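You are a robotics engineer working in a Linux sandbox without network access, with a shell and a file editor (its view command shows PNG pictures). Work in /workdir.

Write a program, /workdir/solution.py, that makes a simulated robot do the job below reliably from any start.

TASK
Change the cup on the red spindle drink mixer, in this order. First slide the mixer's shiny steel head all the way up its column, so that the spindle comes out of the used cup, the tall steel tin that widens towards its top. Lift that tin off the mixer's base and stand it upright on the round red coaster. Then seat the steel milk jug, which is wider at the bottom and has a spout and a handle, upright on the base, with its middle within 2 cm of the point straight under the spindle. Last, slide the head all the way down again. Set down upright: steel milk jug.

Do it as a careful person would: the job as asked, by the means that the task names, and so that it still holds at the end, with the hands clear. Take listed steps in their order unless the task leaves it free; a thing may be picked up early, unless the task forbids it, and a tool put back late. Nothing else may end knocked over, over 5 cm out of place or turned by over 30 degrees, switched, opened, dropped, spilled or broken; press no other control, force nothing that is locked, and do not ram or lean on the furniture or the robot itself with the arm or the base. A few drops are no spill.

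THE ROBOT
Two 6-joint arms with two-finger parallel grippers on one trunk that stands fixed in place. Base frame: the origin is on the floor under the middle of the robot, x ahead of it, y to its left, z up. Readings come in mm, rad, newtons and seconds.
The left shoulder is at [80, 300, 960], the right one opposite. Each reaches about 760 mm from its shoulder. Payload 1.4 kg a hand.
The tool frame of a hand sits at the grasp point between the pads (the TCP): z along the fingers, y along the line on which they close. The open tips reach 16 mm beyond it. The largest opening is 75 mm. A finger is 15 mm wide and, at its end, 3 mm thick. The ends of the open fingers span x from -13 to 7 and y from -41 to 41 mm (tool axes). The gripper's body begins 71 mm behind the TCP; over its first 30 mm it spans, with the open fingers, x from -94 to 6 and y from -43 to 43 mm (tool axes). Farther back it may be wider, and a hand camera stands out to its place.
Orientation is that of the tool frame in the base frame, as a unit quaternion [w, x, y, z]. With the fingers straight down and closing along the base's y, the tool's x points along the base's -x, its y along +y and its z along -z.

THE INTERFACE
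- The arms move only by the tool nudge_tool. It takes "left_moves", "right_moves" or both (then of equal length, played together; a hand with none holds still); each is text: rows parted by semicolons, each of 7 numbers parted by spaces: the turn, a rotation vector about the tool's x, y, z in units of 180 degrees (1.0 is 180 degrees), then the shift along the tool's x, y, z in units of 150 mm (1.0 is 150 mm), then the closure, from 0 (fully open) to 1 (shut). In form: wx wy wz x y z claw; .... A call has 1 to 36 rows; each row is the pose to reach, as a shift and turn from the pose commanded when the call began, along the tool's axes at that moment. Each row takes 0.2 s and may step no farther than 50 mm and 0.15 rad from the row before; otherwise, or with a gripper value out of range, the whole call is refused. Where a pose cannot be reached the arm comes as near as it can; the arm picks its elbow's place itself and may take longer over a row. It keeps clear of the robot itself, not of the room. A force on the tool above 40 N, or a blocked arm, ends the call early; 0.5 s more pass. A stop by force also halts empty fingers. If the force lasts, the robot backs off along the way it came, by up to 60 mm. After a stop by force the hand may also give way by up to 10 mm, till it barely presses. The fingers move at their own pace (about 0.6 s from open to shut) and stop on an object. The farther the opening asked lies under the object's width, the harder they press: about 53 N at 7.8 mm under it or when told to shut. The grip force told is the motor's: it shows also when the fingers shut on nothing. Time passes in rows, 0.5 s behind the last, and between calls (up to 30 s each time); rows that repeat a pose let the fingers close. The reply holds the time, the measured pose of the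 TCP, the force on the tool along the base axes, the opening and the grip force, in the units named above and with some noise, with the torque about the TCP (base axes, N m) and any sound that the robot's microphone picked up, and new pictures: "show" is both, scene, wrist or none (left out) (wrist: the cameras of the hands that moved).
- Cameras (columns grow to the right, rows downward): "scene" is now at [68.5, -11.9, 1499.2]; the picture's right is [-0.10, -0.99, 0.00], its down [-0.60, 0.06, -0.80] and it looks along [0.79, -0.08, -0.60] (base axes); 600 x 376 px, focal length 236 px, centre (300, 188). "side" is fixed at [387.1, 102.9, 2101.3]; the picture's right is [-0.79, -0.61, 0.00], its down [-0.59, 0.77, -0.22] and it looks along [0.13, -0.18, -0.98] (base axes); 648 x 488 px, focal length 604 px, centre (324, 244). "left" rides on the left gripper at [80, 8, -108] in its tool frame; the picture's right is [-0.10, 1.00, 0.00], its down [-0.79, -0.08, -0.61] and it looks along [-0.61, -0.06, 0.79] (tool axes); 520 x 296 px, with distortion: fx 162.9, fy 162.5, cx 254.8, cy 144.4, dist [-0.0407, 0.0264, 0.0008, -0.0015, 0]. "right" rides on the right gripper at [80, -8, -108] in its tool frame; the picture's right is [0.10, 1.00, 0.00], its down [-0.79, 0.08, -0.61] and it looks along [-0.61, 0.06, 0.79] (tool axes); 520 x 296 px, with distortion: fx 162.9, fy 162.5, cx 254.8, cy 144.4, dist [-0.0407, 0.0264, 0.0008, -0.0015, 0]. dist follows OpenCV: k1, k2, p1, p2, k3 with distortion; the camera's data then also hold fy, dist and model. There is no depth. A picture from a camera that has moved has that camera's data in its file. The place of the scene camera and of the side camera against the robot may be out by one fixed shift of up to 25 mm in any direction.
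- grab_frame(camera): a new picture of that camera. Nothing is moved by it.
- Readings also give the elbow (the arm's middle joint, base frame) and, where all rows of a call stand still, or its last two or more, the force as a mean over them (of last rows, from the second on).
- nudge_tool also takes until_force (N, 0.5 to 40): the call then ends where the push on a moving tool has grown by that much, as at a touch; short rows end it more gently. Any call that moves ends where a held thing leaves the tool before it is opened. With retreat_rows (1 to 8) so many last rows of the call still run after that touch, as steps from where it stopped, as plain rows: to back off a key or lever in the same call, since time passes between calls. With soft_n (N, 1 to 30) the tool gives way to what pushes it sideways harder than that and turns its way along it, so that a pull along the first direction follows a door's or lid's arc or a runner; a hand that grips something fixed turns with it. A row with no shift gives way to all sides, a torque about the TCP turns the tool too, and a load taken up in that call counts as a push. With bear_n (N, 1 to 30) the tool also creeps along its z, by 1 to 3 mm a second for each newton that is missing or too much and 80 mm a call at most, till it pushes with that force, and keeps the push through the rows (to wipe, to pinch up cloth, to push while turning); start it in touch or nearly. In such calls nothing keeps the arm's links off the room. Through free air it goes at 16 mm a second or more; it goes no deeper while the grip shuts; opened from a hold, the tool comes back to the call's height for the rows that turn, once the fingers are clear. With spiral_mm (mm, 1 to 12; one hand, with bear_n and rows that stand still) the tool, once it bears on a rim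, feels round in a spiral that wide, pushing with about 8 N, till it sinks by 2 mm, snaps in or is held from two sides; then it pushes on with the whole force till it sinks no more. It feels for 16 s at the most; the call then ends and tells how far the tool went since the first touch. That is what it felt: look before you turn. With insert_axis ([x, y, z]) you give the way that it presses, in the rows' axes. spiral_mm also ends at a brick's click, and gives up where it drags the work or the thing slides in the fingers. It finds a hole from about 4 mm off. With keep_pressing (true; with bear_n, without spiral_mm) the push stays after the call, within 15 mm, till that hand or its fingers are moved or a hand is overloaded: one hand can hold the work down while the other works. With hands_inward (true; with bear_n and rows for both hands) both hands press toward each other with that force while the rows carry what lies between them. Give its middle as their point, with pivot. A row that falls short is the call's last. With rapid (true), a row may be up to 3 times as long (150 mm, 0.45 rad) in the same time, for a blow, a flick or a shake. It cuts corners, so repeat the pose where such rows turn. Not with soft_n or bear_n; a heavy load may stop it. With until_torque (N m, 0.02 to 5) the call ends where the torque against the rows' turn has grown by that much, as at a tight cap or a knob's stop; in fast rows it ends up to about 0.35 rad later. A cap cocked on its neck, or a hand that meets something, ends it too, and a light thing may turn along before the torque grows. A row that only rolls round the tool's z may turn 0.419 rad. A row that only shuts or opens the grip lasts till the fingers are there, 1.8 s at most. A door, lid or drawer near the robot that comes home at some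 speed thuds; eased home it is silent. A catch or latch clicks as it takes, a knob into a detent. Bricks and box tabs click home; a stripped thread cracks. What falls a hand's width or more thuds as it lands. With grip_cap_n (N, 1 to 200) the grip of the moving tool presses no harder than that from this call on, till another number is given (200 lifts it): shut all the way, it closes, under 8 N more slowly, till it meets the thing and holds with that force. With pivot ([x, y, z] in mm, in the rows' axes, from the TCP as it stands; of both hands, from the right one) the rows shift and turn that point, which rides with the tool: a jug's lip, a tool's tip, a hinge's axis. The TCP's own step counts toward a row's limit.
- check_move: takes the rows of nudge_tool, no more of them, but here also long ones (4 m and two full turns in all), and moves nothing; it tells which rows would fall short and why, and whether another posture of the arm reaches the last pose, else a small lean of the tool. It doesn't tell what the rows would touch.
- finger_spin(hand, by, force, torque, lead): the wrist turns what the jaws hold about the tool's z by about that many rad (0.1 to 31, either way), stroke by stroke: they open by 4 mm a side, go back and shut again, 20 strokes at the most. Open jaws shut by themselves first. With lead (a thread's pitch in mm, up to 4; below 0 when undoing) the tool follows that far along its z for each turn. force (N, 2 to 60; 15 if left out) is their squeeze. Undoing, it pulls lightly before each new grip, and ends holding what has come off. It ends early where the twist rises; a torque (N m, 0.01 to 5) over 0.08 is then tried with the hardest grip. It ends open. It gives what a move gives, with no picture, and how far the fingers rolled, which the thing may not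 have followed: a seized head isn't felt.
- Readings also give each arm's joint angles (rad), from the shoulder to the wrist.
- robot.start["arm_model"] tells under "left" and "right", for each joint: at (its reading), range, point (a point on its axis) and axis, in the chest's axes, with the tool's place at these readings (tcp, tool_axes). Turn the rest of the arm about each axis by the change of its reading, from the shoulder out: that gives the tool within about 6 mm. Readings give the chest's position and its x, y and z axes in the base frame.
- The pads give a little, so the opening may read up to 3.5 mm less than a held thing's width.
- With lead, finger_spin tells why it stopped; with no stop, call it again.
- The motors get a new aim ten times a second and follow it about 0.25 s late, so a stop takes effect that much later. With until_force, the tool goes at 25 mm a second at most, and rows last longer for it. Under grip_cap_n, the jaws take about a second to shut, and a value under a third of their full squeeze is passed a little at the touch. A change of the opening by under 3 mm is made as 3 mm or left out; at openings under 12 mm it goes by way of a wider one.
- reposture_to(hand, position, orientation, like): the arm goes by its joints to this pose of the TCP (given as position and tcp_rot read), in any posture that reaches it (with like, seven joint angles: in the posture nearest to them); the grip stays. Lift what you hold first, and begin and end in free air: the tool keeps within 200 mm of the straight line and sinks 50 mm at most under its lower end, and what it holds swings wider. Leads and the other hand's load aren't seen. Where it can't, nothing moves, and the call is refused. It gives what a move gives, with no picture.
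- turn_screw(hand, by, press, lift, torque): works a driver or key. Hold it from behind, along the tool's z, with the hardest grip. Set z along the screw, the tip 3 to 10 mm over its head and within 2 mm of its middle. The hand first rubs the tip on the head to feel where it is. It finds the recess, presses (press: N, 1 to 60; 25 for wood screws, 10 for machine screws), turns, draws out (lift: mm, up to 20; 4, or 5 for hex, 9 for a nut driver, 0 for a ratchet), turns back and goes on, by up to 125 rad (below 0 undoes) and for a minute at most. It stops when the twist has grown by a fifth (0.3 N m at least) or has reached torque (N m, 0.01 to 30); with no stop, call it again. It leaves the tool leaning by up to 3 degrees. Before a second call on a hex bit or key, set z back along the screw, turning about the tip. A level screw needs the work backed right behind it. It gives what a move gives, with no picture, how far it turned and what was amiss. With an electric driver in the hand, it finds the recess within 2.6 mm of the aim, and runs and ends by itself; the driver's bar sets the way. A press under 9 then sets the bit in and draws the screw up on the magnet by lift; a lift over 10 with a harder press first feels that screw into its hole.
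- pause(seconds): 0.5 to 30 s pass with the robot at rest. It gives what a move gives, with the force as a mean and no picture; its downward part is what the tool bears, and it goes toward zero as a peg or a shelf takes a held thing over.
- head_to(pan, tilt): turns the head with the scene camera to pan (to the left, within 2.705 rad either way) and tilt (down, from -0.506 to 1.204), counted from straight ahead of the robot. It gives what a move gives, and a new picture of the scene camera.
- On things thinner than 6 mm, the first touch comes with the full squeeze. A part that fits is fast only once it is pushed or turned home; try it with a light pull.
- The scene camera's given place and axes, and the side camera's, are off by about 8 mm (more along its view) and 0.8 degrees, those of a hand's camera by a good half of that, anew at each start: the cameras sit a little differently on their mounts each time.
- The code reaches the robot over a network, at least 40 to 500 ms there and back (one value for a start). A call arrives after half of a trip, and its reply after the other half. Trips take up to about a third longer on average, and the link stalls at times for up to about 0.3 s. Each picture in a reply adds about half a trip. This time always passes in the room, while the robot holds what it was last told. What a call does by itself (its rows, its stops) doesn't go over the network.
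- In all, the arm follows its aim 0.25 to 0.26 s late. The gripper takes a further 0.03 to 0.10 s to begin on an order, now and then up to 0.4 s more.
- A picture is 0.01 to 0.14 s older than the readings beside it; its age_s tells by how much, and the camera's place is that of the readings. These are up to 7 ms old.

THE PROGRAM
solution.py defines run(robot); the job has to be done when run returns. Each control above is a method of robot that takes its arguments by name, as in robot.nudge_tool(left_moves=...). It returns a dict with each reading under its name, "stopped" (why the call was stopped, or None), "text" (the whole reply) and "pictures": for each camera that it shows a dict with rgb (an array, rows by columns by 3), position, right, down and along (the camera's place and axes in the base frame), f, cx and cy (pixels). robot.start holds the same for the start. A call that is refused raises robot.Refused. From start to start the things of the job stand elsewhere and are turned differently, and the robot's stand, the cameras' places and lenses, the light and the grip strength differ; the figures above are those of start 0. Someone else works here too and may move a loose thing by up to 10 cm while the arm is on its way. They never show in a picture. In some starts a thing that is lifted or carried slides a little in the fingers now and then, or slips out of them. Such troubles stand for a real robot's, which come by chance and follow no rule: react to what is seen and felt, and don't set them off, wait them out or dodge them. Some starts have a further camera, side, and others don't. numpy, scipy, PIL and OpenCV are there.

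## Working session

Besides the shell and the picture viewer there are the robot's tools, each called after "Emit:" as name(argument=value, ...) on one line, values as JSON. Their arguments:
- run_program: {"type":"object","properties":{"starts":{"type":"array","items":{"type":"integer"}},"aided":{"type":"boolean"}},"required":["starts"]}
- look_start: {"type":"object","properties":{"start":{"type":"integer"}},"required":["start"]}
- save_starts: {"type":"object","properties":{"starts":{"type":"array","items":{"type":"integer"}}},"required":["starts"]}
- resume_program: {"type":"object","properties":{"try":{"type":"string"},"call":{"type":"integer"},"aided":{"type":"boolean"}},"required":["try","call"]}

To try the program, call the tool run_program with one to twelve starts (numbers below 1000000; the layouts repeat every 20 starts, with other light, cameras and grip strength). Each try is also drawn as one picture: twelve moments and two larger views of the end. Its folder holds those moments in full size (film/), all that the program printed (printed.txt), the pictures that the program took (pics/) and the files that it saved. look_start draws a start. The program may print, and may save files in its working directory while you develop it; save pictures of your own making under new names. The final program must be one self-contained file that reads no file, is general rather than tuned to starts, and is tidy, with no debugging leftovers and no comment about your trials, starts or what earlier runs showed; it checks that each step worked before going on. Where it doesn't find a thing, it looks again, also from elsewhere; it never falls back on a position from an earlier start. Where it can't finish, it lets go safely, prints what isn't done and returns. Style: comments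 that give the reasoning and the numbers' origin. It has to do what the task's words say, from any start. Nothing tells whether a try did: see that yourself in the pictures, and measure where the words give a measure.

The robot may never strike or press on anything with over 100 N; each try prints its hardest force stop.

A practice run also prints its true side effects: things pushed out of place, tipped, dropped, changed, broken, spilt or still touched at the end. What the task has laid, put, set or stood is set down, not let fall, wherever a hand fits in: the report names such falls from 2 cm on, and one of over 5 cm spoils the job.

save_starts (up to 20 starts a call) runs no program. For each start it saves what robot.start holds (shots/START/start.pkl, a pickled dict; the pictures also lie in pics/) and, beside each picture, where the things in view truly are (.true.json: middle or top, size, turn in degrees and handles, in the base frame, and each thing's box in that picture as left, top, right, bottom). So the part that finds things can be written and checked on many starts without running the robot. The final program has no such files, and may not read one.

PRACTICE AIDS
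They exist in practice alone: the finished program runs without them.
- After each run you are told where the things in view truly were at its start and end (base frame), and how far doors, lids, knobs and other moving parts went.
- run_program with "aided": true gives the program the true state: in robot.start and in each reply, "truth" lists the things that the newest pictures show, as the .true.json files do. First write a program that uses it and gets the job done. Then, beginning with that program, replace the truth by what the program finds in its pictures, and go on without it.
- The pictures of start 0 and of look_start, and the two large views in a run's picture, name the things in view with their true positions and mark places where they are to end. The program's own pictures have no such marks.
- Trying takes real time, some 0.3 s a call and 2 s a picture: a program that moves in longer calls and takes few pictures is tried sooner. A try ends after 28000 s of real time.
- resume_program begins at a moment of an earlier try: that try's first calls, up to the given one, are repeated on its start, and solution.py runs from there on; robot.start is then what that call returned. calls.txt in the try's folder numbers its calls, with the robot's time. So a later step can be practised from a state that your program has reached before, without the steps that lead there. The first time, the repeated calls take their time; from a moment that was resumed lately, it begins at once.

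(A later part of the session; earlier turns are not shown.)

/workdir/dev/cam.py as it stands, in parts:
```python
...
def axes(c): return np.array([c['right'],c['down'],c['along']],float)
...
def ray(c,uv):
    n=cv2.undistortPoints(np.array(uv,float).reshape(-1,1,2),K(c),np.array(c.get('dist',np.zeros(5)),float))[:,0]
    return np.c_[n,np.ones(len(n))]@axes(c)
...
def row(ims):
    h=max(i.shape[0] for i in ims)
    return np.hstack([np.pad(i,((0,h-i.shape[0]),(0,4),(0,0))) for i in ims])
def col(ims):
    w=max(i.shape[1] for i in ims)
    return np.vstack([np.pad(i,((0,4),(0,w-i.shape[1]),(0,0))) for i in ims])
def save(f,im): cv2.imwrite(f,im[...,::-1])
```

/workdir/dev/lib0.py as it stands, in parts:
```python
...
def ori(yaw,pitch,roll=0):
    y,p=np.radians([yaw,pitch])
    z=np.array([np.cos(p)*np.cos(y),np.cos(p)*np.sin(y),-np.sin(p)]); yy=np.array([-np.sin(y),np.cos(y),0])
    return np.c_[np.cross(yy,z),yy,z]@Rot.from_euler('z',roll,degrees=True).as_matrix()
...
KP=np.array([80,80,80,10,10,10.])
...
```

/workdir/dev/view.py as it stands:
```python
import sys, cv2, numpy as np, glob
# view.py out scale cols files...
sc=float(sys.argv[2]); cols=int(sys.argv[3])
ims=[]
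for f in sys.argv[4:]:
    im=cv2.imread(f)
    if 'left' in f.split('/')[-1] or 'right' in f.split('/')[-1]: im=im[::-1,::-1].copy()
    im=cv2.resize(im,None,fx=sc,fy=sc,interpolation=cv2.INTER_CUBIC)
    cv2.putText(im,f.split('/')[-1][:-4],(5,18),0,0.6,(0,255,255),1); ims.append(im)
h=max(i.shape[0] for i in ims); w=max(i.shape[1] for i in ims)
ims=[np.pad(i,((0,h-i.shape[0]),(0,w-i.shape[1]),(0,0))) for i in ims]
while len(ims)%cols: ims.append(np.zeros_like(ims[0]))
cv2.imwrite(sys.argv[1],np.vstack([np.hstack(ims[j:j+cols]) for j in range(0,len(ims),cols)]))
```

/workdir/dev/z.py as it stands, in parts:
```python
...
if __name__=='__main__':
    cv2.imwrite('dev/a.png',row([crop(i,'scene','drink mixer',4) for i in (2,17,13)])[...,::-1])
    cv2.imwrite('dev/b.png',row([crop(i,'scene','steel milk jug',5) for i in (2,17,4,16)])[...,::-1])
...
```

Emit:
resume_program(try="003_start7", call=18, aided=true)

```text
start 7: the program ran to its end; ended at 97 s after 12 calls; force stops 0; side effects: drink mixer head is still touched; picture: runs/009_start7/film.png
truly, at the start (base frame, mm): mixer head middle [684.0, -190.0, 1215.0], slid to -0.0 (shut 0.0, open 120.0); mixing tin middle [670.0, -190.0, 985.0], turned 0.0 degrees; cork coaster middle [596.0, 265.0, 902.0], turned 166.0 degrees; steel milk jug middle [615.0, 88.0, 955.0], turned 0.0 degrees; drink mixer base top [670.0, -190.0, 920.0], turned -90.0 degrees; mixer spindle middle [670.0, -190.0, 1038.0], turned to 0.0 degrees (shut 0.0, open 360.0); mixer speed knob middle [760.0, -245.0, 933.0], turned to 0.0 degrees (shut 0.0, open 120.0); drink mixer middle [705.0, -190.0, 1116.0], turned -90.0 degrees; rocks glass middle [780.0, 210.0, 943.0], turned 0.0 degrees; garnish drawer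 middle [692.0, 24.0, 751.0], slid to 0.0 (shut 0.0, open 400.0); rocks glass middle [800.0, 430.0, 943.0], turned 0.0 degrees
truly, at the end (base frame, mm): mixer head middle [684.0, -190.0, 1215.0], slid to -0.0 (shut 0.0, open 120.0); mixing tin middle [670.0, -190.0, 985.0], turned 0.0 degrees; cork coaster middle [596.0, 265.0, 902.0], turned 166.0 degrees; steel milk jug middle [615.0, 88.0, 955.0], turned 0.0 degrees; drink mixer base top [670.0, -190.0, 920.0], turned -90.0 degrees; mixer spindle middle [670.0, -190.0, 1038.0], turned to 0.0 degrees (shut 0.0, open 360.0); drink mixer middle [705.0, -190.0, 1116.0], turned -90.0 degrees; mixer speed knob middle [760.0, -245.0, 933.0], turned to 0.0 degrees (shut 0.0, open 120.0); lime half middle [795.0, 0.0, 926.0], turned 0.0 degrees; drink mixer cord middle [900.0, -258.0, 928.0]; rocks glass middle [780.0, 210.0, 943.0], turned 0.0 degrees; lime half middle [853.0, 0.0, 926.0], turned 0.0 degrees; drink mixer plug middle [920.0, -290.0, 921.0], turned 0.0 degrees; lime half middle [795.0, 75.0, 926.0], turned 0.0 degrees; garnish board middle [820.0, 40.0, 906.0], turned 3.0 degrees
truly, parts that move: mixer head slides from 0 (shut) to 120 (open) mm: -0 at the start, -0 to 120 on the way, -0 at the end; mixer spindle turns from 0 (shut) to 360 (open) degrees: 0 at the start, 0 to 0 on the way, 0 at the end; mixer speed knob turns from 0 (shut) to 120 (open) degrees: 0 at the start, 0 to 0 on the way, 0 at the end; garnish drawer slides from 0 (shut) to 400 (open) mm: 0 at the start, 0 to 0 on the way, 0 at the end
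 34.5 p [586.4, -188.0, 1244.9] F [-0.5, 0.4, 1.4] T [0.0, -0.02, 0.13] q [0.185, 0.093, 0.0, 1.787, -0.471, 1.751, 1.56] op 9.0 59.0 
   head 0.2 [705.0, -190.0, 1116.0] 0
 39.5 p [586.2, -187.8, 1245.1] F [2.2, 0.3, 2.2] T [-0.05, 0.0, 0.07] q [0.185, 0.091, 0.0, 1.789, -0.475, 1.752, 1.56] op 9.0 58.6 
   head 0.3 [705.0, -190.0, 1116.0] 0
 44.5 p [586.6, -187.6, 1247.4] F [-4.7, -0.8, -3.4] T [0.03, -0.23, 0.1] q [0.187, 0.093, 0.0, 1.785, -0.476, 1.752, 1.56] op 9.0 58.8 
   head 2.6 [705.0, -190.0, 1116.0] 0
 49.5 p [585.7, -187.3, 1254.3] F [0.0, 0.1, -0.4] T [-0.03, -0.11, -0.01] q [0.187, 0.094, 0.0, 1.778, -0.497, 1.754, 1.56] op 9.0 58.7 
   head 9.8 [705.0, -190.0, 1116.0] 0
 55.7 p [585.8, -187.1, 1300.7] F [-1.9, -1.1, -3.8] T [-0.04, -0.27, 0.03] q [0.188, 0.099, 0.0, 1.588, -0.312, 1.756, 1.559] op 9.0 59.6 
   head 55.9 [705.0, -190.0, 1116.0] 0
 62.1 p [585.8, -186.9, 1345.4] F [-2.7, -0.7, -5.7] T [0.05, -0.32, 0.03] q [0.188, 0.138, 0.0, 1.367, -0.131, 1.759, 1.559] op 9.0 59.2 
   head 100.2 [705.0, -190.0, 1116.0] 0
 68.4 p [589.4, -188.6, 1365.3] F [-8.1, -1.2, -8.6] T [0.16, -0.24, -0.11] q [0.183, 0.216, 0.0, 1.084, 0.173, 1.756, 1.564] op 9.0 59.0 
   head 120.0 [705.0, -190.0, 1116.0] 0
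 74.6 p [591.9, -188.7, 1366.4] F [-3.7, -0.5, -3.9] T [0.14, 0.1, -0.18] q [0.18, 0.23, 0.0, 1.059, 0.182, 1.745, 1.566] op 9.0 59.3 
   head 120.0 [706.0, -190.0, 1116.0] 0
 79.6 p [589.3, -188.9, 1364.5] F [-4.3, 0.1, -0.5] T [0.14, -0.04, -0.11] q [0.18, 0.195, 0.0, 1.159, 0.075, 1.745, 1.562] op 9.0 58.6 
   head 119.8 [705.0, -190.0, 1116.0] 0
 84.6 p [590.5, -187.8, 1346.5] F [-1.5, -0.1, 2.4] T [0.16, 0.16, -0.16] q [0.182, 0.183, 0.0, 1.199, 0.096, 1.745, 1.564] op 9.0 58.6 
   head 101.5 [705.0, -190.0, 1116.0] 0
 90.8 p [591.2, -187.2, 1263.2] F [-9.0, -1.1, -4.4] T [0.1, 0.12, -0.16] q [0.183, 0.101, 0.0, 1.62, -0.225, 1.745, 1.567] op 9.0 59.0 
   head 18.3 [705.0, -190.0, 1116.0] 0
 97.1 p [584.4, -187.9, 1244.3] F [13.3, 1.7, 8.0] T [-0.15, -0.11, 0.41] q [0.183, 0.122, 0.0, 1.869, -0.702, 1.744, 1.559] op 9.4 58.9 heard: thud
   head -0.0 [705.0, -190.0, 1116.0] 0
```

```bash
cd /workdir
cat > dev/vp.py <<'E'
import sys; sys.path.insert(0,'dev')
from cam import *
def level(c,yaw=0.,span=9,mask=True):
    g=cv2.cvtColor(c['rgb'],cv2.COLOR_RGB2GRAY)
    seg=cv2.createLineSegmentDetector(scale=1.0).detect(cv2.GaussianBlur(g,(0,0),0.8))[0].reshape(-1,4)+0.5
    ln=np.hypot(seg[:,0]-seg[:,2],seg[:,1]-seg[:,3]); mid=(seg[:,:2]+seg[:,2:])/2
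    ok=ln>12
    if mask: ok&=~((np.abs(mid[:,0]-255)<135)&(mid[:,1]>190))
    seg,ln=seg[ok],ln[ok]
    a,b=ray(c,seg[:,:2]),ray(c,seg[:,2:])
    n=np.cross(a,b); n/=np.linalg.norm(n,axis=1)[:,None]; m=a+b; m/=np.linalg.norm(m,axis=1)[:,None]
    room=Rot.from_euler('z',yaw).as_matrix()
    def res(w):
        E=Rot.from_rotvec(-w).as_matrix()@room
        return np.abs(n@E)/np.sqrt(1.02-(m@E)**2)
    g=np.radians(np.arange(-span,span+.1,1.5)); W=np.stack(np.meshgrid(g,g,g),-1).reshape(-1,3)
    sc=(np.exp(-(res(W).min(-1)/0.035)**2)*ln).sum(-1)
    w=W[np.argmax(sc)]
    from scipy.optimize import least_squares
    for s in (0.03,0.02):
        r=least_squares(lambda w: res(w).min(-1)*np.sqrt(ln/20),w,loss='arctan',f_scale=s); w=r.x
    rr=res(w); inl=rr.min(-1)<0.025
    return w,[int(ln[inl&(rr.argmin(-1)==k)].sum()) for k in range(3)]
def fixed(c,w):
    R=Rot.from_rotvec(w).as_matrix(); d=dict(c)
    for k in ('right','down','along'): d[k]=R@c[k]
    return d
if __name__=='__main__':
  for run in ('002','003'):
    L=pickle.load(open(f'runs/{run}_start7/log.pkl','rb'))
    for i,r in enumerate(L):
        for n,c in r.get('pictures',{}).items():
            if n=='side' or (n=='scene' and i>7): continue
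            w,s=level(c,mask=n!='scene'); print(run,i,n,np.degrees(w),s,c['position'],c['along'])
E
python3 dev/vp.py
```

```text
002 0 scene [-0.6 -0.3 -0.9] [842, 5344, 3338] [  69.2   -4.6 1499.5] [ 0.8 -0.  -0.6]
002 0 right [ 0.7  3.8 -0.3] [77, 1481, 660] [ 318.7 -306.6  990.7] [ 0.6  0.1 -0.8]
002 0 left [-0.7  1.3  2.8] [241, 2162, 375] [318.2 308.7 992.5] [ 0.6 -0.1 -0.8]
002 6 scene [-0.6 -0.3 -0.9] [685, 4998, 3142] [  69.2   -4.6 1499.5] [ 0.8 -0.  -0.6]
002 6 right [-0.5  4.3 -0.5] [364, 1668, 1053] [ 279.9 -248.1 1085.3] [0.4 0.9 0.1]
002 7 scene [-0.5 -0.3 -0.9] [575, 4887, 3237] [  69.2   -4.5 1499.5] [ 0.8 -0.  -0.6]
002 7 right [-2.2  3.8  0.1] [489, 2285, 779] [ 281.3 -161.4 1073.2] [0.4 0.9 0.2]
002 9 right [-2.1  3.8 -0.1] [467, 2078, 866] [ 281.  -160.9 1073. ] [0.4 0.9 0.2]
002 10 left [-1.3  2.8  0.1] [276, 2644, 1469] [ 280.8  187.9 1040.3] [ 0.7 -0.5  0.5]
002 12 right [-1.4  4.5  0.3] [467, 2824, 1105] [ 271.2 -221.6 1054.2] [0.9 0.2 0.2]
002 13 right [-1.4  4.4  0.7] [743, 2600, 975] [ 386.7 -195.9 1030.9] [1.  0.1 0.2]
002 15 right [-1.1  4.7  0.1] [697, 2561, 765] [ 389.9 -197.8 1032.8] [1.  0.1 0.2]
002 16 right [-1.1  5.2 -0. ] [560, 1715, 1697] [ 380.1 -111.2 1192.4] [ 0.8 -0.6  0.2]
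002 17 right [-1.2  5.   0.1] [495, 1887, 1434] [ 375.9 -109.7 1195.4] [ 0.8 -0.6  0.2]
002 18 left [-1.4  2.6  1.6] [497, 2194, 976] [ 353.6  197.5 1056.2] [ 0.9 -0.5  0.1]
003 0 scene [-0.6 -0.3 -0.9] [842, 5344, 3338] [  69.2   -4.6 1499.5] [ 0.8 -0.  -0.6]
003 0 right [ 0.7  3.8 -0.3] [77, 1481, 660] [ 318.7 -306.6  990.7] [ 0.6  0.1 -0.8]
003 0 left [-0.7  1.3  2.8] [241, 2162, 375] [318.2 308.7 992.5] [ 0.6 -0.1 -0.8]
003 6 left [-0.1  3.2  1.8] [789, 2006, 1088] [ 357.8  260.9 1142.4] [ 0.3 -1.  -0. ]
003 7 right [-2.6  3.7  0.1] [268, 2759, 1938] [ 372.  -113.7 1049.8] [0.7 0.3 0.6]
003 9 left [-0.1  3.2  1.8] [721, 1898, 1174] [ 357.8  260.8 1142.5] [ 0.3 -1.  -0. ]
003 11 right [-3.   3.5  0.4] [455, 2414, 1984] [ 361.9 -112.9 1008.6] [0.7 0.3 0.6]
003 14 right [-0.9  4.5  0.3] [480, 1852, 1665] [ 393.5 -110.6 1201.4] [ 0.8 -0.6  0.1]
003 16 right [-0.7  5.1  0.2] [574, 1709, 1695] [ 454.7 -109.4 1200.4] [ 0.8 -0.6  0.1]
003 17 right [-0.7  5.1  0.3] [523, 1699, 1416] [ 484.4 -108.6 1205.6] [ 0.8 -0.6  0.1]
003 18 right [-0.7  5.5  0.1] [493, 1955, 1459] [ 480.9 -107.8 1221.4] [ 0.8 -0.6  0.2]
003 27 left [-1.5  3.5  0.9] [682, 2224, 1157] [ 317.1  292.9 1091.5] [ 0.6 -0.7  0.3]
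003 28 right [-0.7  5.4  0.1] [614, 1800, 1749] [ 483.5 -106.8 1229.7] [ 0.8 -0.6  0.1]
003 29 right [-1.   5.5  0. ] [507, 1719, 1555] [ 409.3 -105.5 1221.2] [ 0.8 -0.6  0.2]
```

```bash
cd /workdir; cat > dev/g.py <<'E'
import sys; sys.path.insert(0,'dev')
from cam import *
L=pickle.load(open('runs/003_start7/log.pkl','rb'))
def z(c,box,sc):
    l,t,r,b=box
    im=cv2.resize(c['rgb'][t:b,l:r],None,fx=sc,fy=sc,interpolation=cv2.INTER_CUBIC)
    im=(255*(im/255.)**0.55).astype(np.uint8)
    for u in range((l//10+1)*10,r,10):
        im[:8,(u-l)*sc]=(0,255,0)
        if u%20==0: cv2.putText(im,str(u),((u-l)*sc-12,20),0,0.4,(0,255,0),1)
    for v in range((t//10+1)*10,b,10):
        im[(v-t)*sc,:8]=(0,255,0); cv2.putText(im,str(v),(10,(v-t)*sc+4),0,0.4,(0,255,0),1)
    return im
a=z(L[14]['pictures']['right'],(240,110,385,270),4)
b=z(L[11]['pictures']['right'],(225,110,370,270),4)
c=z(L[7]['pictures']['right'],(360,150,520,296),4)
d=z(L[11]['pictures']['right'],(360,150,520,296),4)
save('dev/a.png',col([row([a,b]),row([c,d])]))
E
python3 dev/g.py
```

```text
(no output)
```

View /workdir/dev/a.png

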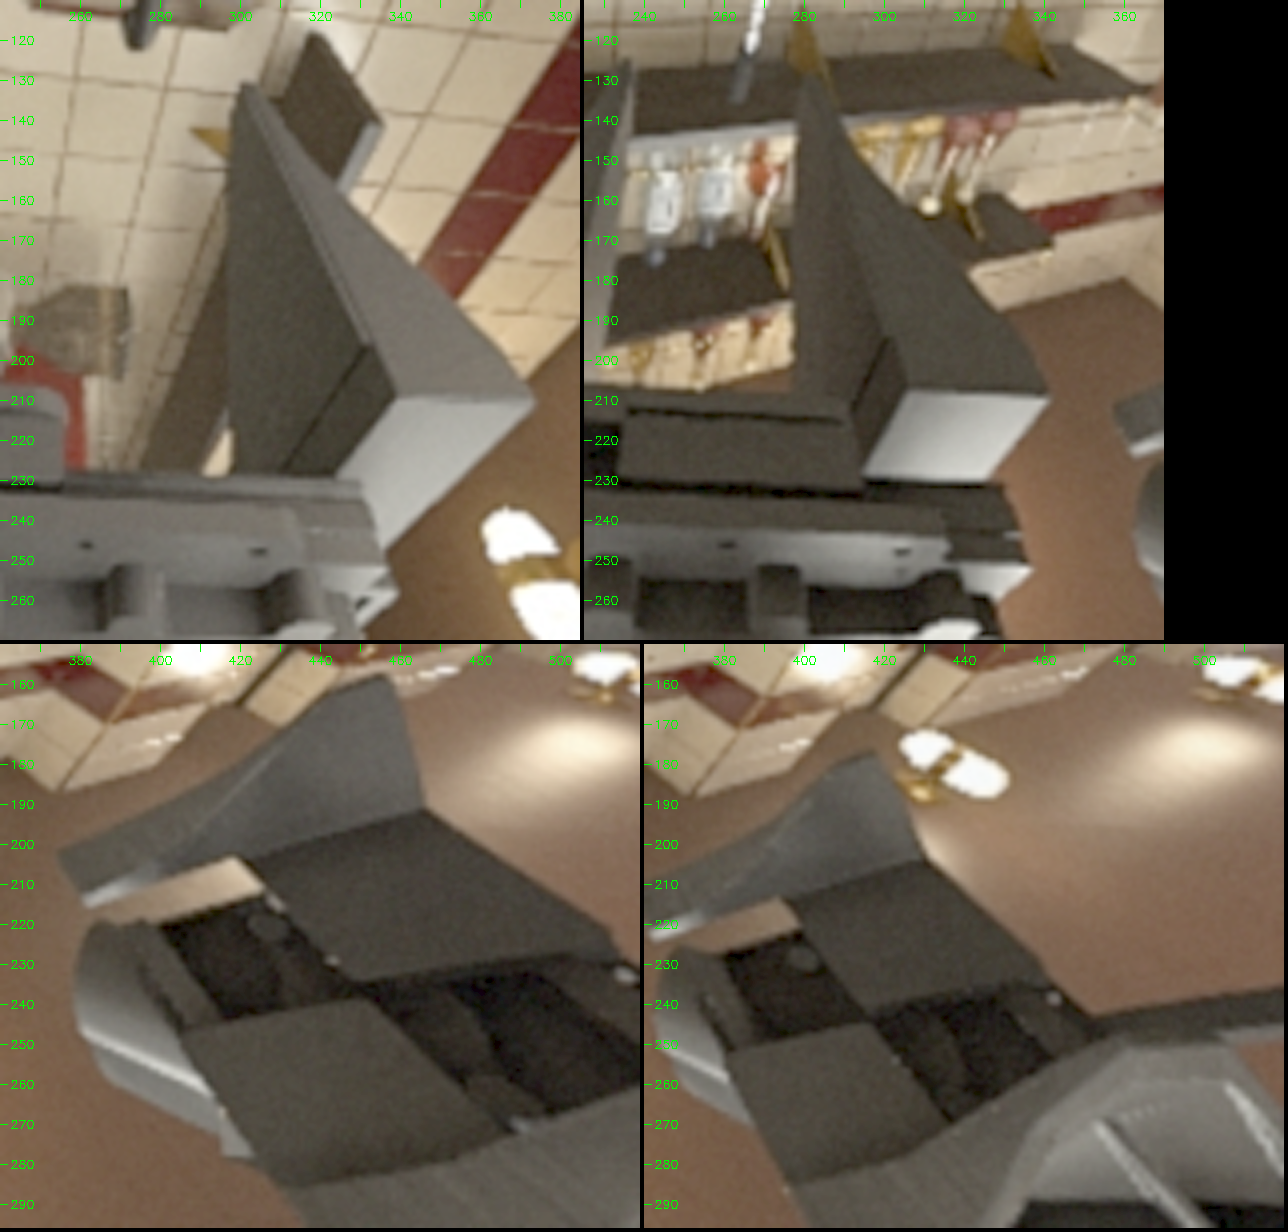

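```bash
cd /workdir; mkdir -p src; cat > src/10_base.py <<'E'
import cv2
import numpy as np
from scipy.optimize import least_squares, minimize
from scipy.spatial.transform import Rotation

UP = np.array([0.0, 0.0, 1.0])


def unit(v):
    v = np.asarray(v, float)
    return v / np.linalg.norm(v, axis=-1, keepdims=True)


def turn(rotvec):
    return Rotation.from_rotvec(rotvec).as_matrix()


def turn_between(a, b):
    """Rotation vector (base axes) that takes orientation a to b."""
    return Rotation.from_matrix(b @ a.T).as_rotvec()


def heading(degrees):
    """Level unit vector, counted from straight ahead to the left."""
    a = np.radians(degrees)
    return np.stack([np.cos(a), np.sin(a), 0 * a], -1)


def bearing(v):
    return float(np.degrees(np.arctan2(v[1], v[0])))


def wrap(degrees):
    return (degrees + 180) % 360 - 180


def attitude(yaw, pitch, roll=0.0):
    """Tool axes for fingers that point along yaw and pitch degrees down.

    With no roll they close level and the hand's camera hangs underneath.
    """
    z = np.cos(np.radians(pitch)) * heading(yaw) - np.sin(np.radians(pitch)) * UP
    y = heading(yaw + 90)
    return np.column_stack([np.cross(y, z), y, z]) @ turn(UP * np.radians(roll))


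def grid(*axes):
    """All combinations of the given values, one a row."""
    return np.stack(np.meshgrid(*axes, indexing="ij"), -1).reshape(-1, len(axes)).astype(float)


def span(half, step):
    n = int(round(half / step))
    return np.arange(-n, n + 1) * float(step)

E
cat > src/20_view.py <<'E'

class View:
    """A picture with its camera, and the picture's edges."""

    def __init__(self, picture):
        self.rgb = np.ascontiguousarray(picture["rgb"], np.uint8)
        self.eye = np.array(picture["position"], float)
        self.axes = np.array([picture[k] for k in ("right", "down", "along")], float)
        self.f = np.array([picture["f"], picture.get("fy", picture["f"])], float)
        # The camera's data count from the picture's corner, arrays from the first pixel's middle.
        self.centre = np.array([picture["cx"], picture["cy"]], float) - 0.5
        self.dist = np.array(picture.get("dist", np.zeros(5)), float)
        self.hidden = np.zeros(self.rgb.shape[:2], np.uint8)
        self._edges = {}

    def project(self, points):
        """Pixels of points; those behind or far beside the camera land off the picture."""
        c = (points - self.eye) @ self.axes.T
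        depth = np.maximum(c[..., 2], 1e-3)
        x, y = np.clip(c[..., 0] / depth, -3, 3), np.clip(c[..., 1] / depth, -3, 3)
        if self.dist.any():
            k1, k2, p1, p2, k3 = self.dist
            rr = x * x + y * y
            gain = 1 + rr * (k1 + rr * (k2 + rr * k3))
            x, y = (x * gain + 2 * p1 * x * y + p2 * (rr + 2 * x * x),
                    y * gain + p1 * (rr + 2 * y * y) + 2 * p2 * x * y)
        return np.stack([x, y], -1) * self.f + self.centre

    def rays(self, pixels):
        flat = ((np.asarray(pixels, float) - self.centre) / self.f).reshape(-1, 1, 2)
        flat = cv2.undistortPoints(flat, np.eye(3), self.dist)[:, 0]
        return np.column_stack([flat, np.ones(len(flat))]) @ self.axes

    def sample(self, image, pixels):
        """Values of an image of the picture's size at pixels; zero off it."""
        flat = pixels.reshape(-1, 2).astype(np.float32)
        rows = np.pad(flat, ((0, -len(flat) % 1024), (0, 0))).reshape(-1, 1024, 2)
        values = cv2.remap(image, rows, None, cv2.INTER_LINEAR)
        values = values.reshape((-1,) + image.shape[2:])[:len(flat)]
        return values.reshape(pixels.shape[:-1] + image.shape[2:])

    def edges(self, blur):
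        """Edge direction as a doubled angle (cos, sin), of length 1 on any clear edge.

        Steel mirrors its surroundings, so neither the sign nor the size of
        the contrast along its outline is known; only the direction counts.
        """
        if blur not in self._edges:
            smooth = cv2.GaussianBlur(self.rgb.astype(np.float32), (0, 0), 0.7)
            gx = cv2.Sobel(smooth, cv2.CV_32F, 1, 0) / 8
            gy = cv2.Sobel(smooth, cv2.CV_32F, 0, 1) / 8
            xx, yy, xy = (gx * gx).mean(2), (gy * gy).mean(2), (gx * gy).mean(2)
            # Slopes under 3 grey levels a pixel are grain and the stone's mottle.
            scale = cv2.dilate(xx + yy, np.ones((3, 3))) + 3.0 ** 2
            field = np.dstack([xx - yy, 2 * xy]) / scale[..., None]
            field[self.hidden > 0] = 0
            self._edges[blur] = cv2.GaussianBlur(field, (0, 0), blur) if blur else field
        return self._edges[blur]

    def match(self, points, tangents, blur=0):
        """For each outline point: 1 on an edge that runs with it, -1 on one across it."""
        pixels = self.project(points)
        d = self.project(points + tangents) - pixels
        dx, dy = d[..., 0], d[..., 1]
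        e = self.sample(self.edges(blur), pixels)
        return (e[..., 0] * (dy * dy - dx * dx) - e[..., 1] * 2 * dx * dy) / (dx * dx + dy * dy + 1e-9)

    def room_turn(self, guesses):
        """Rotation vector of the room's axes as this camera has them.

        Walls, tiles and furniture are plumb and square, so most straight
        edges run along one of three axes. Also gives how many pixels of edge
        bear the answer out, on the second best axis (two fix a rotation).
        """
        grey = cv2.GaussianBlur(cv2.cvtColor(self.rgb, cv2.COLOR_RGB2GRAY), (0, 0), 0.8)
        lines = cv2.createLineSegmentDetector(scale=1.0).detect(grey)[0]
        if lines is None:
            return None, 0
        a, b = lines[:, 0, :2], lines[:, 0, 2:]
        length = np.linalg.norm(a - b, axis=1)
        keep = (length > 12) & (self.sample(self.hidden, (a + b) / 2) == 0)
        if keep.sum() < 10:
            return None, 0
        a, b, length = self.rays(a[keep]), self.rays(b[keep]), length[keep]
        normal, middle = unit(np.cross(a, b)), unit(a + b)

        def misfit(rotvec):
            room = turn(rotvec)
            return np.abs(normal @ room) / np.sqrt(1.02 - (middle @ room) ** 2)

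        votes = (np.exp(-(misfit(guesses).min(-1) / 0.035) ** 2) * length).sum(-1)
        best = guesses[np.argmax(votes)]
        for width in (0.03, 0.02):
            best = least_squares(lambda w: misfit(w).min(-1) * np.sqrt(length / 20), best,
                                 loss="arctan", f_scale=width).x
        off = misfit(best)
        support = [length[(off.min(1) < 0.025) & (off.argmin(1) == k)].sum() for k in range(3)]
        return best, sorted(support)[1]

E
cat > src/30_shapes.py <<'E'

class Vessel:
    """An open cone; it is placed by the middle of its foot."""

    def __init__(self, name, foot, rim, height):
        self.name, self.foot, self.rim, self.height = name, foot, rim, height

    def radius(self, z):
        return self.foot + (self.rim - self.foot) * z / self.height

    def outline(self, eye):
        """Points and tangents of rim, flanks and foot, for eyes (rows) in the vessel's own axes."""
        facing = np.degrees(np.arctan2(eye[:, 1:2], eye[:, 0:1]))
        distance = np.hypot(eye[:, 0:1], eye[:, 1:2])
        half = np.degrees(np.arccos(np.clip(self.radius(eye[:, 2:]) / distance, -0.95, 0.95)))
        # From below the rim its far half is hidden; the near half then counts twice.
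        around = np.where(eye[:, 2:] > self.height, 180.0, half)
        rim = facing + around * (np.arange(40) - 19.5) / 20
        foot = facing + half * np.linspace(-0.9, 0.9, 20)
        z = np.linspace(0.04, 0.96, 20)[:, None] * self.height
        points = [self.rim * heading(rim) + self.height * UP, self.foot * heading(foot)]
        tangents = [heading(rim + 90), heading(foot + 90)]
        for side in (-1, 1):
            out = heading(facing + side * half)
            points.append(self.radius(z) * out + z * UP)
            tangents.append(np.repeat(out * (self.rim - self.foot) / self.height + UP, len(z), 1))
        return np.concatenate(points, 1), np.concatenate(tangents, 1)

    def placed(self, view, places, leans=None):
        """The outline in base axes, for each place (and each lean, a rotation vector)."""
        if leans is None:
            points, tangents = self.outline(view.eye - places)
        else:
            back = turn(-leans)
            points, tangents = self.outline(np.einsum("nij,nj->ni", back, view.eye - places))
            points, tangents = points @ back, tangents @ back
        return points + places[:, None], tangents

    def fit(self, view, places, leans=None, blur=0):
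        return view.match(*self.placed(view, places, leans), blur).mean(-1)


def climb(score, start, steps, rounds=4):
    """The best parameters near start: a pattern search that halves its steps."""
    best, steps = np.array(start, float), np.array(steps, float)
    pattern = grid(*[(0, -1, 1)] * len(best))
    for _ in range(rounds):
        for _ in range(12):
            values = score(best + pattern * steps)
            k = int(np.argmax(values))
            best = best + pattern[k] * steps
            if k == 0:
                break
        steps = steps / 2
    return best, float(values[k])

E
cat > dev/draw.py <<'E'
import sys,glob,pickle
sys.path.insert(0,'/workdir/dev')
from cam import row,col,save,pose
def load(upto='99'):
    g={}
    exec(compile(''.join(open(f).read() for f in sorted(glob.glob('/workdir/src/*.py')) if f.split('/')[-1][:2]<=upto),'sol','exec'),g); return g
import numpy as np, cv2
np.set_printoptions(precision=1,suppress=True,linewidth=200)
def dots(v,Ps,sc=3,pad=15,flip=None,box=None):
    if not isinstance(Ps,list): Ps=[Ps]
    uv=np.concatenate([v.project(P.reshape(-1,3)) for P in Ps]); H,W=v.rgb.shape[:2]
    l,t=np.clip(uv.min(0)-pad,0,[W-20,H-20]).astype(int); r,b=np.clip(uv.max(0)+pad,[l+20,t+20],[W,H]).astype(int)
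    if box: l,t,r,b=box
    im=cv2.resize(v.rgb[t:b,l:r],None,fx=sc,fy=sc,interpolation=cv2.INTER_CUBIC)
    im=(255*(im/255.)**0.75).astype(np.uint8)
    for P,c in zip(Ps,[(0,255,0),(0,255,255),(255,0,255),(255,255,0),(0,0,255)]*3):
        for u in (v.project(P.reshape(-1,3))+0.5-[l,t])*sc-0.5: cv2.circle(im,tuple(np.round(u*16).astype(int)),16,c,-1,cv2.LINE_AA,4)
    if flip is None: flip=v.dist.any()
    return im[::-1,::-1].copy() if flip else im
E
cat > dev/g.py <<'E'
from draw import *
globals().update(load('30'))
L=pickle.load(open('runs/002_start7/log.pkl','rb')); L3=pickle.load(open('runs/003_start7/log.pkl','rb'))
def mk(r,h):
    v=View(r['pictures'][h]); v.hidden[190:,120:390]=1
    w,s=v.room_turn(np.radians(grid(*[span(9,1.5)]*3)))
    D=turn(-w); 
    tool=Rotation.align_vectors(v.axes,np.array([[0.1 if h=='right' else -0.1,1,0],[-.79,.08 if h=='right' else -.08,-.61],[-.61,.06 if h=='right' else -.06,.79]]))[0].as_matrix()
    wr=v.eye+tool@[-124,0,-132]
    v.eye=wr+D@(v.eye-wr); v.axes=v.axes@D.T; return v
ims=[]
for r,h,V,p in ((L[15],'right',Vessel('t',29.5,43.5,130),[670,-190,920]),(L[13],'right',Vessel('t',29.5,43.5,130),[670,-190,920]),(L3[16],'right',Vessel('t',29.5,43.5,130),[670,-190,920]),(L[18],'left',Vessel('j',43,35,110),[615,88,900]),(L[7],'right',Vessel('j',43,35,110),[615,88,900]),(L3[9],'left',Vessel('j',43,35,110),[615,88,900])):
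    v=mk(r,h); P=p+grid(*[span(24,3)]*3)
    b=P[np.argmax(V.fit(v,P,blur=1.5))]
    b,s=climb(lambda X:V.fit(v,X),b,[2,2,2])
    def sc(X): return np.array([Vessel('',x[3],x[4],V.height).fit(v,x[None,:3])[0] for x in X])
    b2,s2=climb(sc,[*b,V.foot,V.rim],[1,1,1,.5,.5],3)
    print(b-p,round(s,2),b2[:3]-p,b2[3:],round(s2,2))
    ims.append(dots(v,Vessel('',b2[3],b2[4],V.height).placed(v,b2[None,:3])[0],4))
save('dev/a.png',col([row(ims[:3]),row(ims[3:])]))
E
PYTHONPATH=dev python3 dev/g.py
```

```text
Traceback (most recent call last):
  File "/workdir/dev/g.py", line 1, in <module>
    from draw import *
  File "/workdir/dev/draw.py", line 3, in <module>
    from cam import row,col,save,pose
  File "/workdir/dev/cam.py", line 1, in <module>
    import numpy as np, cv2, pickle
ModuleNotFoundError: No module named 'cv2'
```

View /workdir/dev/a.png

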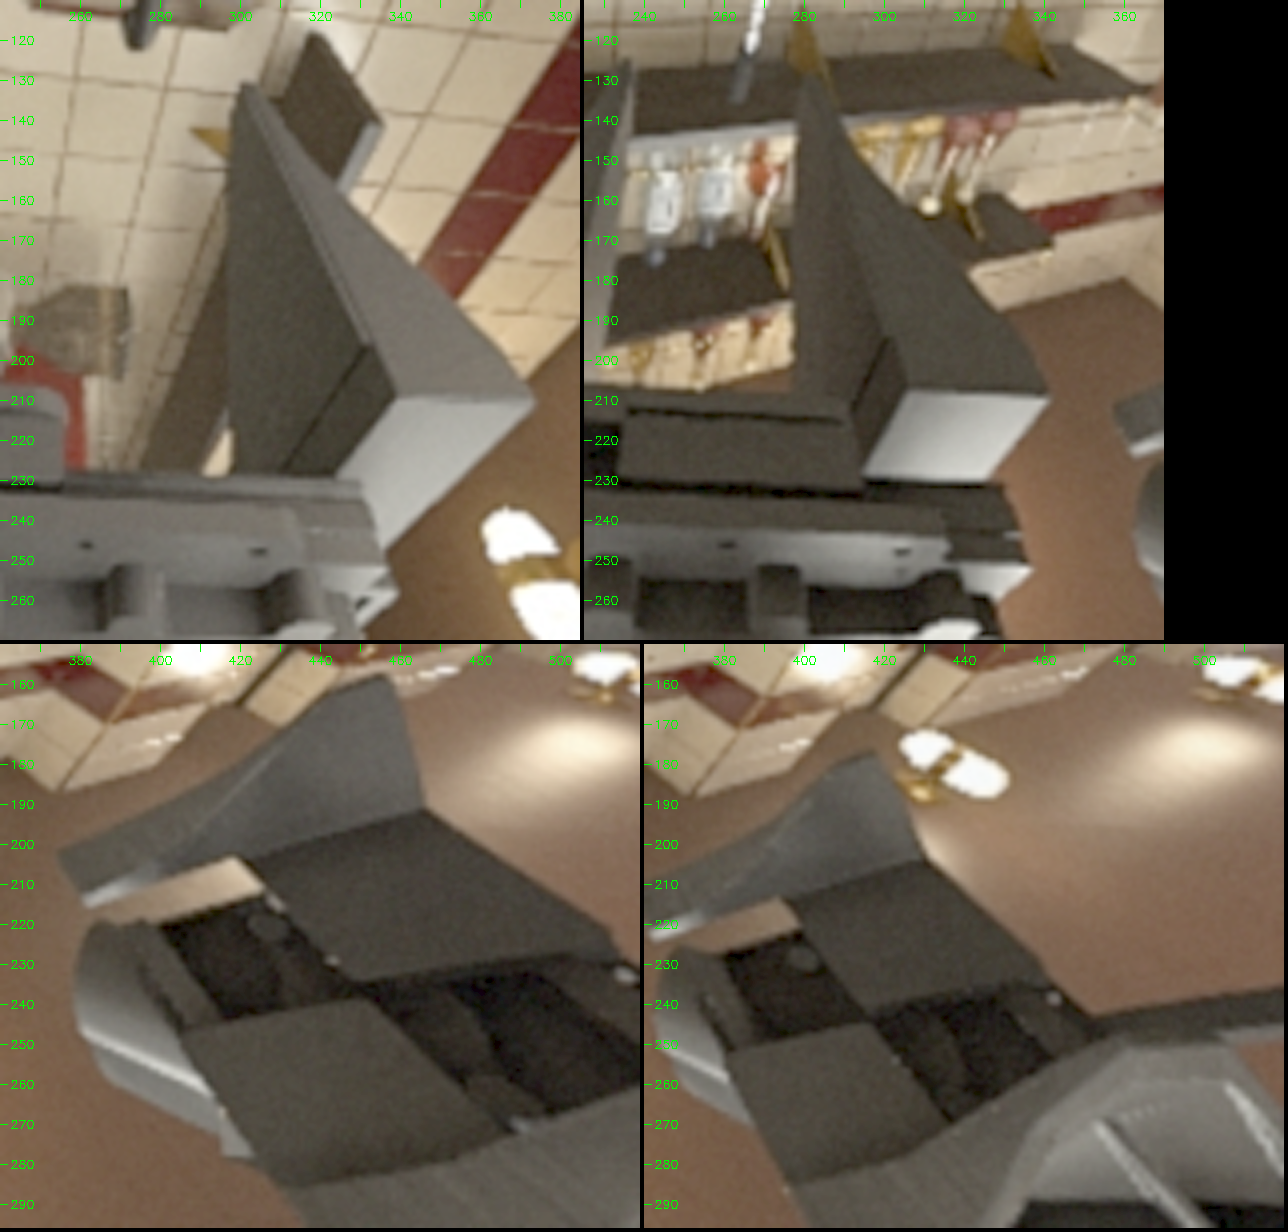

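```bash
cd /workdir; python3 dev/g.py
```

```text
[-17.8   3.8   3.8] 0.55 [-18.    3.8   4. ] [30.  42.6] 0.58
[-16.    6.2   4.5] 0.54 [-16.    6.2   4.8] [30.4 42.4] 0.56
[-14.5   0.5   7. ] 0.42 [-15.2   0.2   5.8] [29.6 44.1] 0.45
[-11.8  -4.   -2. ] 0.45 [-10.5  -4.8  -2. ] [44.2 34.2] 0.47
[-22.8  16.8   1. ] 0.3 [-19.5  21.    0. ] [45.8 34.8] 0.32
[-12.8  -7.5  -4. ] 0.35 [-11.   -8.8  -5. ] [44.1 35.1] 0.37
```

View /workdir/dev/a.png

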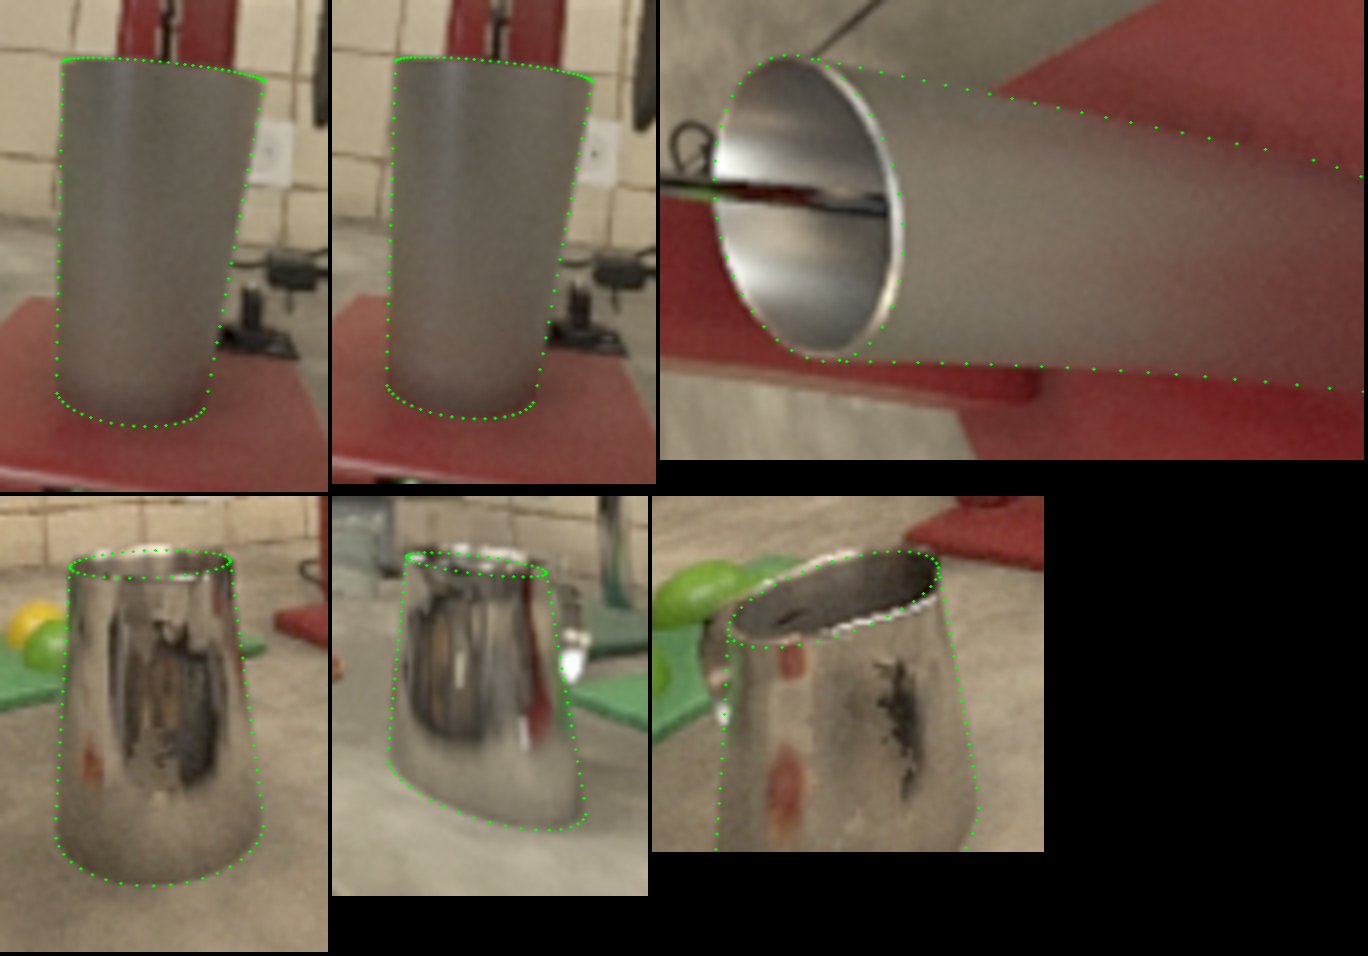

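```bash
cd /workdir; cat > dev/g2.py <<'E'
from draw import *
globals().update(load('30'))
L=pickle.load(open('runs/002_start7/log.pkl','rb')); L3=pickle.load(open('runs/003_start7/log.pkl','rb'))
TIN=Vessel('t',30,42.7,130)
def mk(r,h):
    v=View(r['pictures'][h]); v.hidden[190:,120:390]=1
    w,s=v.room_turn(np.radians(grid(*[span(9,1.5)]*3)))
    D=turn(-w); 
    tool=Rotation.align_vectors(v.axes,np.array([[0.1 if h=='right' else -0.1,1,0],[-.79,.08 if h=='right' else -.08,-.61],[-.61,.06 if h=='right' else -.06,.79]]))[0].as_matrix()
    wr=v.eye+tool@[-124,0,-132]
    v.eye=wr+D@(v.eye-wr); v.axes=v.axes@D.T
    p=np.array([670,-190,920.]); P=p+grid(*[span(27,3)]*3)
    b=P[np.argmax(TIN.fit(v,P,blur=1.5))]; b,s=climb(lambda X:TIN.fit(v,X),b,[2,2,2]); print(b-p,s)
    v.eye=v.eye-b   # origin at seat
    return v
def plane(v,o,u,w,ur,wr,sc):
    a,b=np.meshgrid(np.arange(ur[0],ur[1],1/sc),np.arange(wr[1],wr[0],-1/sc))
    im=v.sample(v.rgb,v.project(np.array(o)+a[...,None]*np.array(u)+b[...,None]*np.array(w)))
    im=(255*(im/255.)**0.7).astype(np.uint8)
    for k in range(ur[0],ur[1],10):
        x=int((k-ur[0])*sc); im[:8,x]=(0,255,0)
        if k%50==0: im[::4,x]=(0,255,0); cv2.putText(im,str(k),(x+2,20),0,0.45,(0,255,0),1)
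    for k in range(wr[1],wr[0],-10):
        y=int((wr[1]-k)*sc); im[y,:8]=(0,255,0)
        if k%50==0: im[y,::4]=(0,255,0); cv2.putText(im,str(k),(10,y-2),0,0.45,(0,255,0),1)
    return im
if __name__=='__main__':
  a=mk(L3[14],'right'); d=unit(-a.eye*[1,1,0]); r=np.cross(d,UP)
  b=mk(L3[9],'left'); c=mk(L[15],'right'); e=mk(L3[16],'right')
  ims=[plane(a,[0,0,0],r,UP,(-80,80),(200,400),3.5),plane(a,[-70,0,0],[0,-1,0],UP,(-60,60),(200,400),3.5),plane(b,[0,27,0],[1,0,0],UP,(-100,170),(-30,320),2)]
  ims2=[plane(c,[0,0,0],[0,-1,0],[1,0,0],(-110,110),(-100,170),2),plane(c,[-70,0,0],[0,-1,0],UP,(-110,110),(-40,60),2),plane(c,[75,0,0],[0,-1,0],UP,(-60,60),(100,350),2)]
  save('dev/a.png',col([row(ims),row(ims2)]))
E
python3 dev/g2.py
```

```text
[-14.2   1.2  12.8] 0.48451942374333273
[ 1.8 -8.2 -0.2] 0.40205551743546514
[-18.    3.8   4. ] 0.5747477638541834
[-17.5   1.5   9. ] 0.44216463679813134
```

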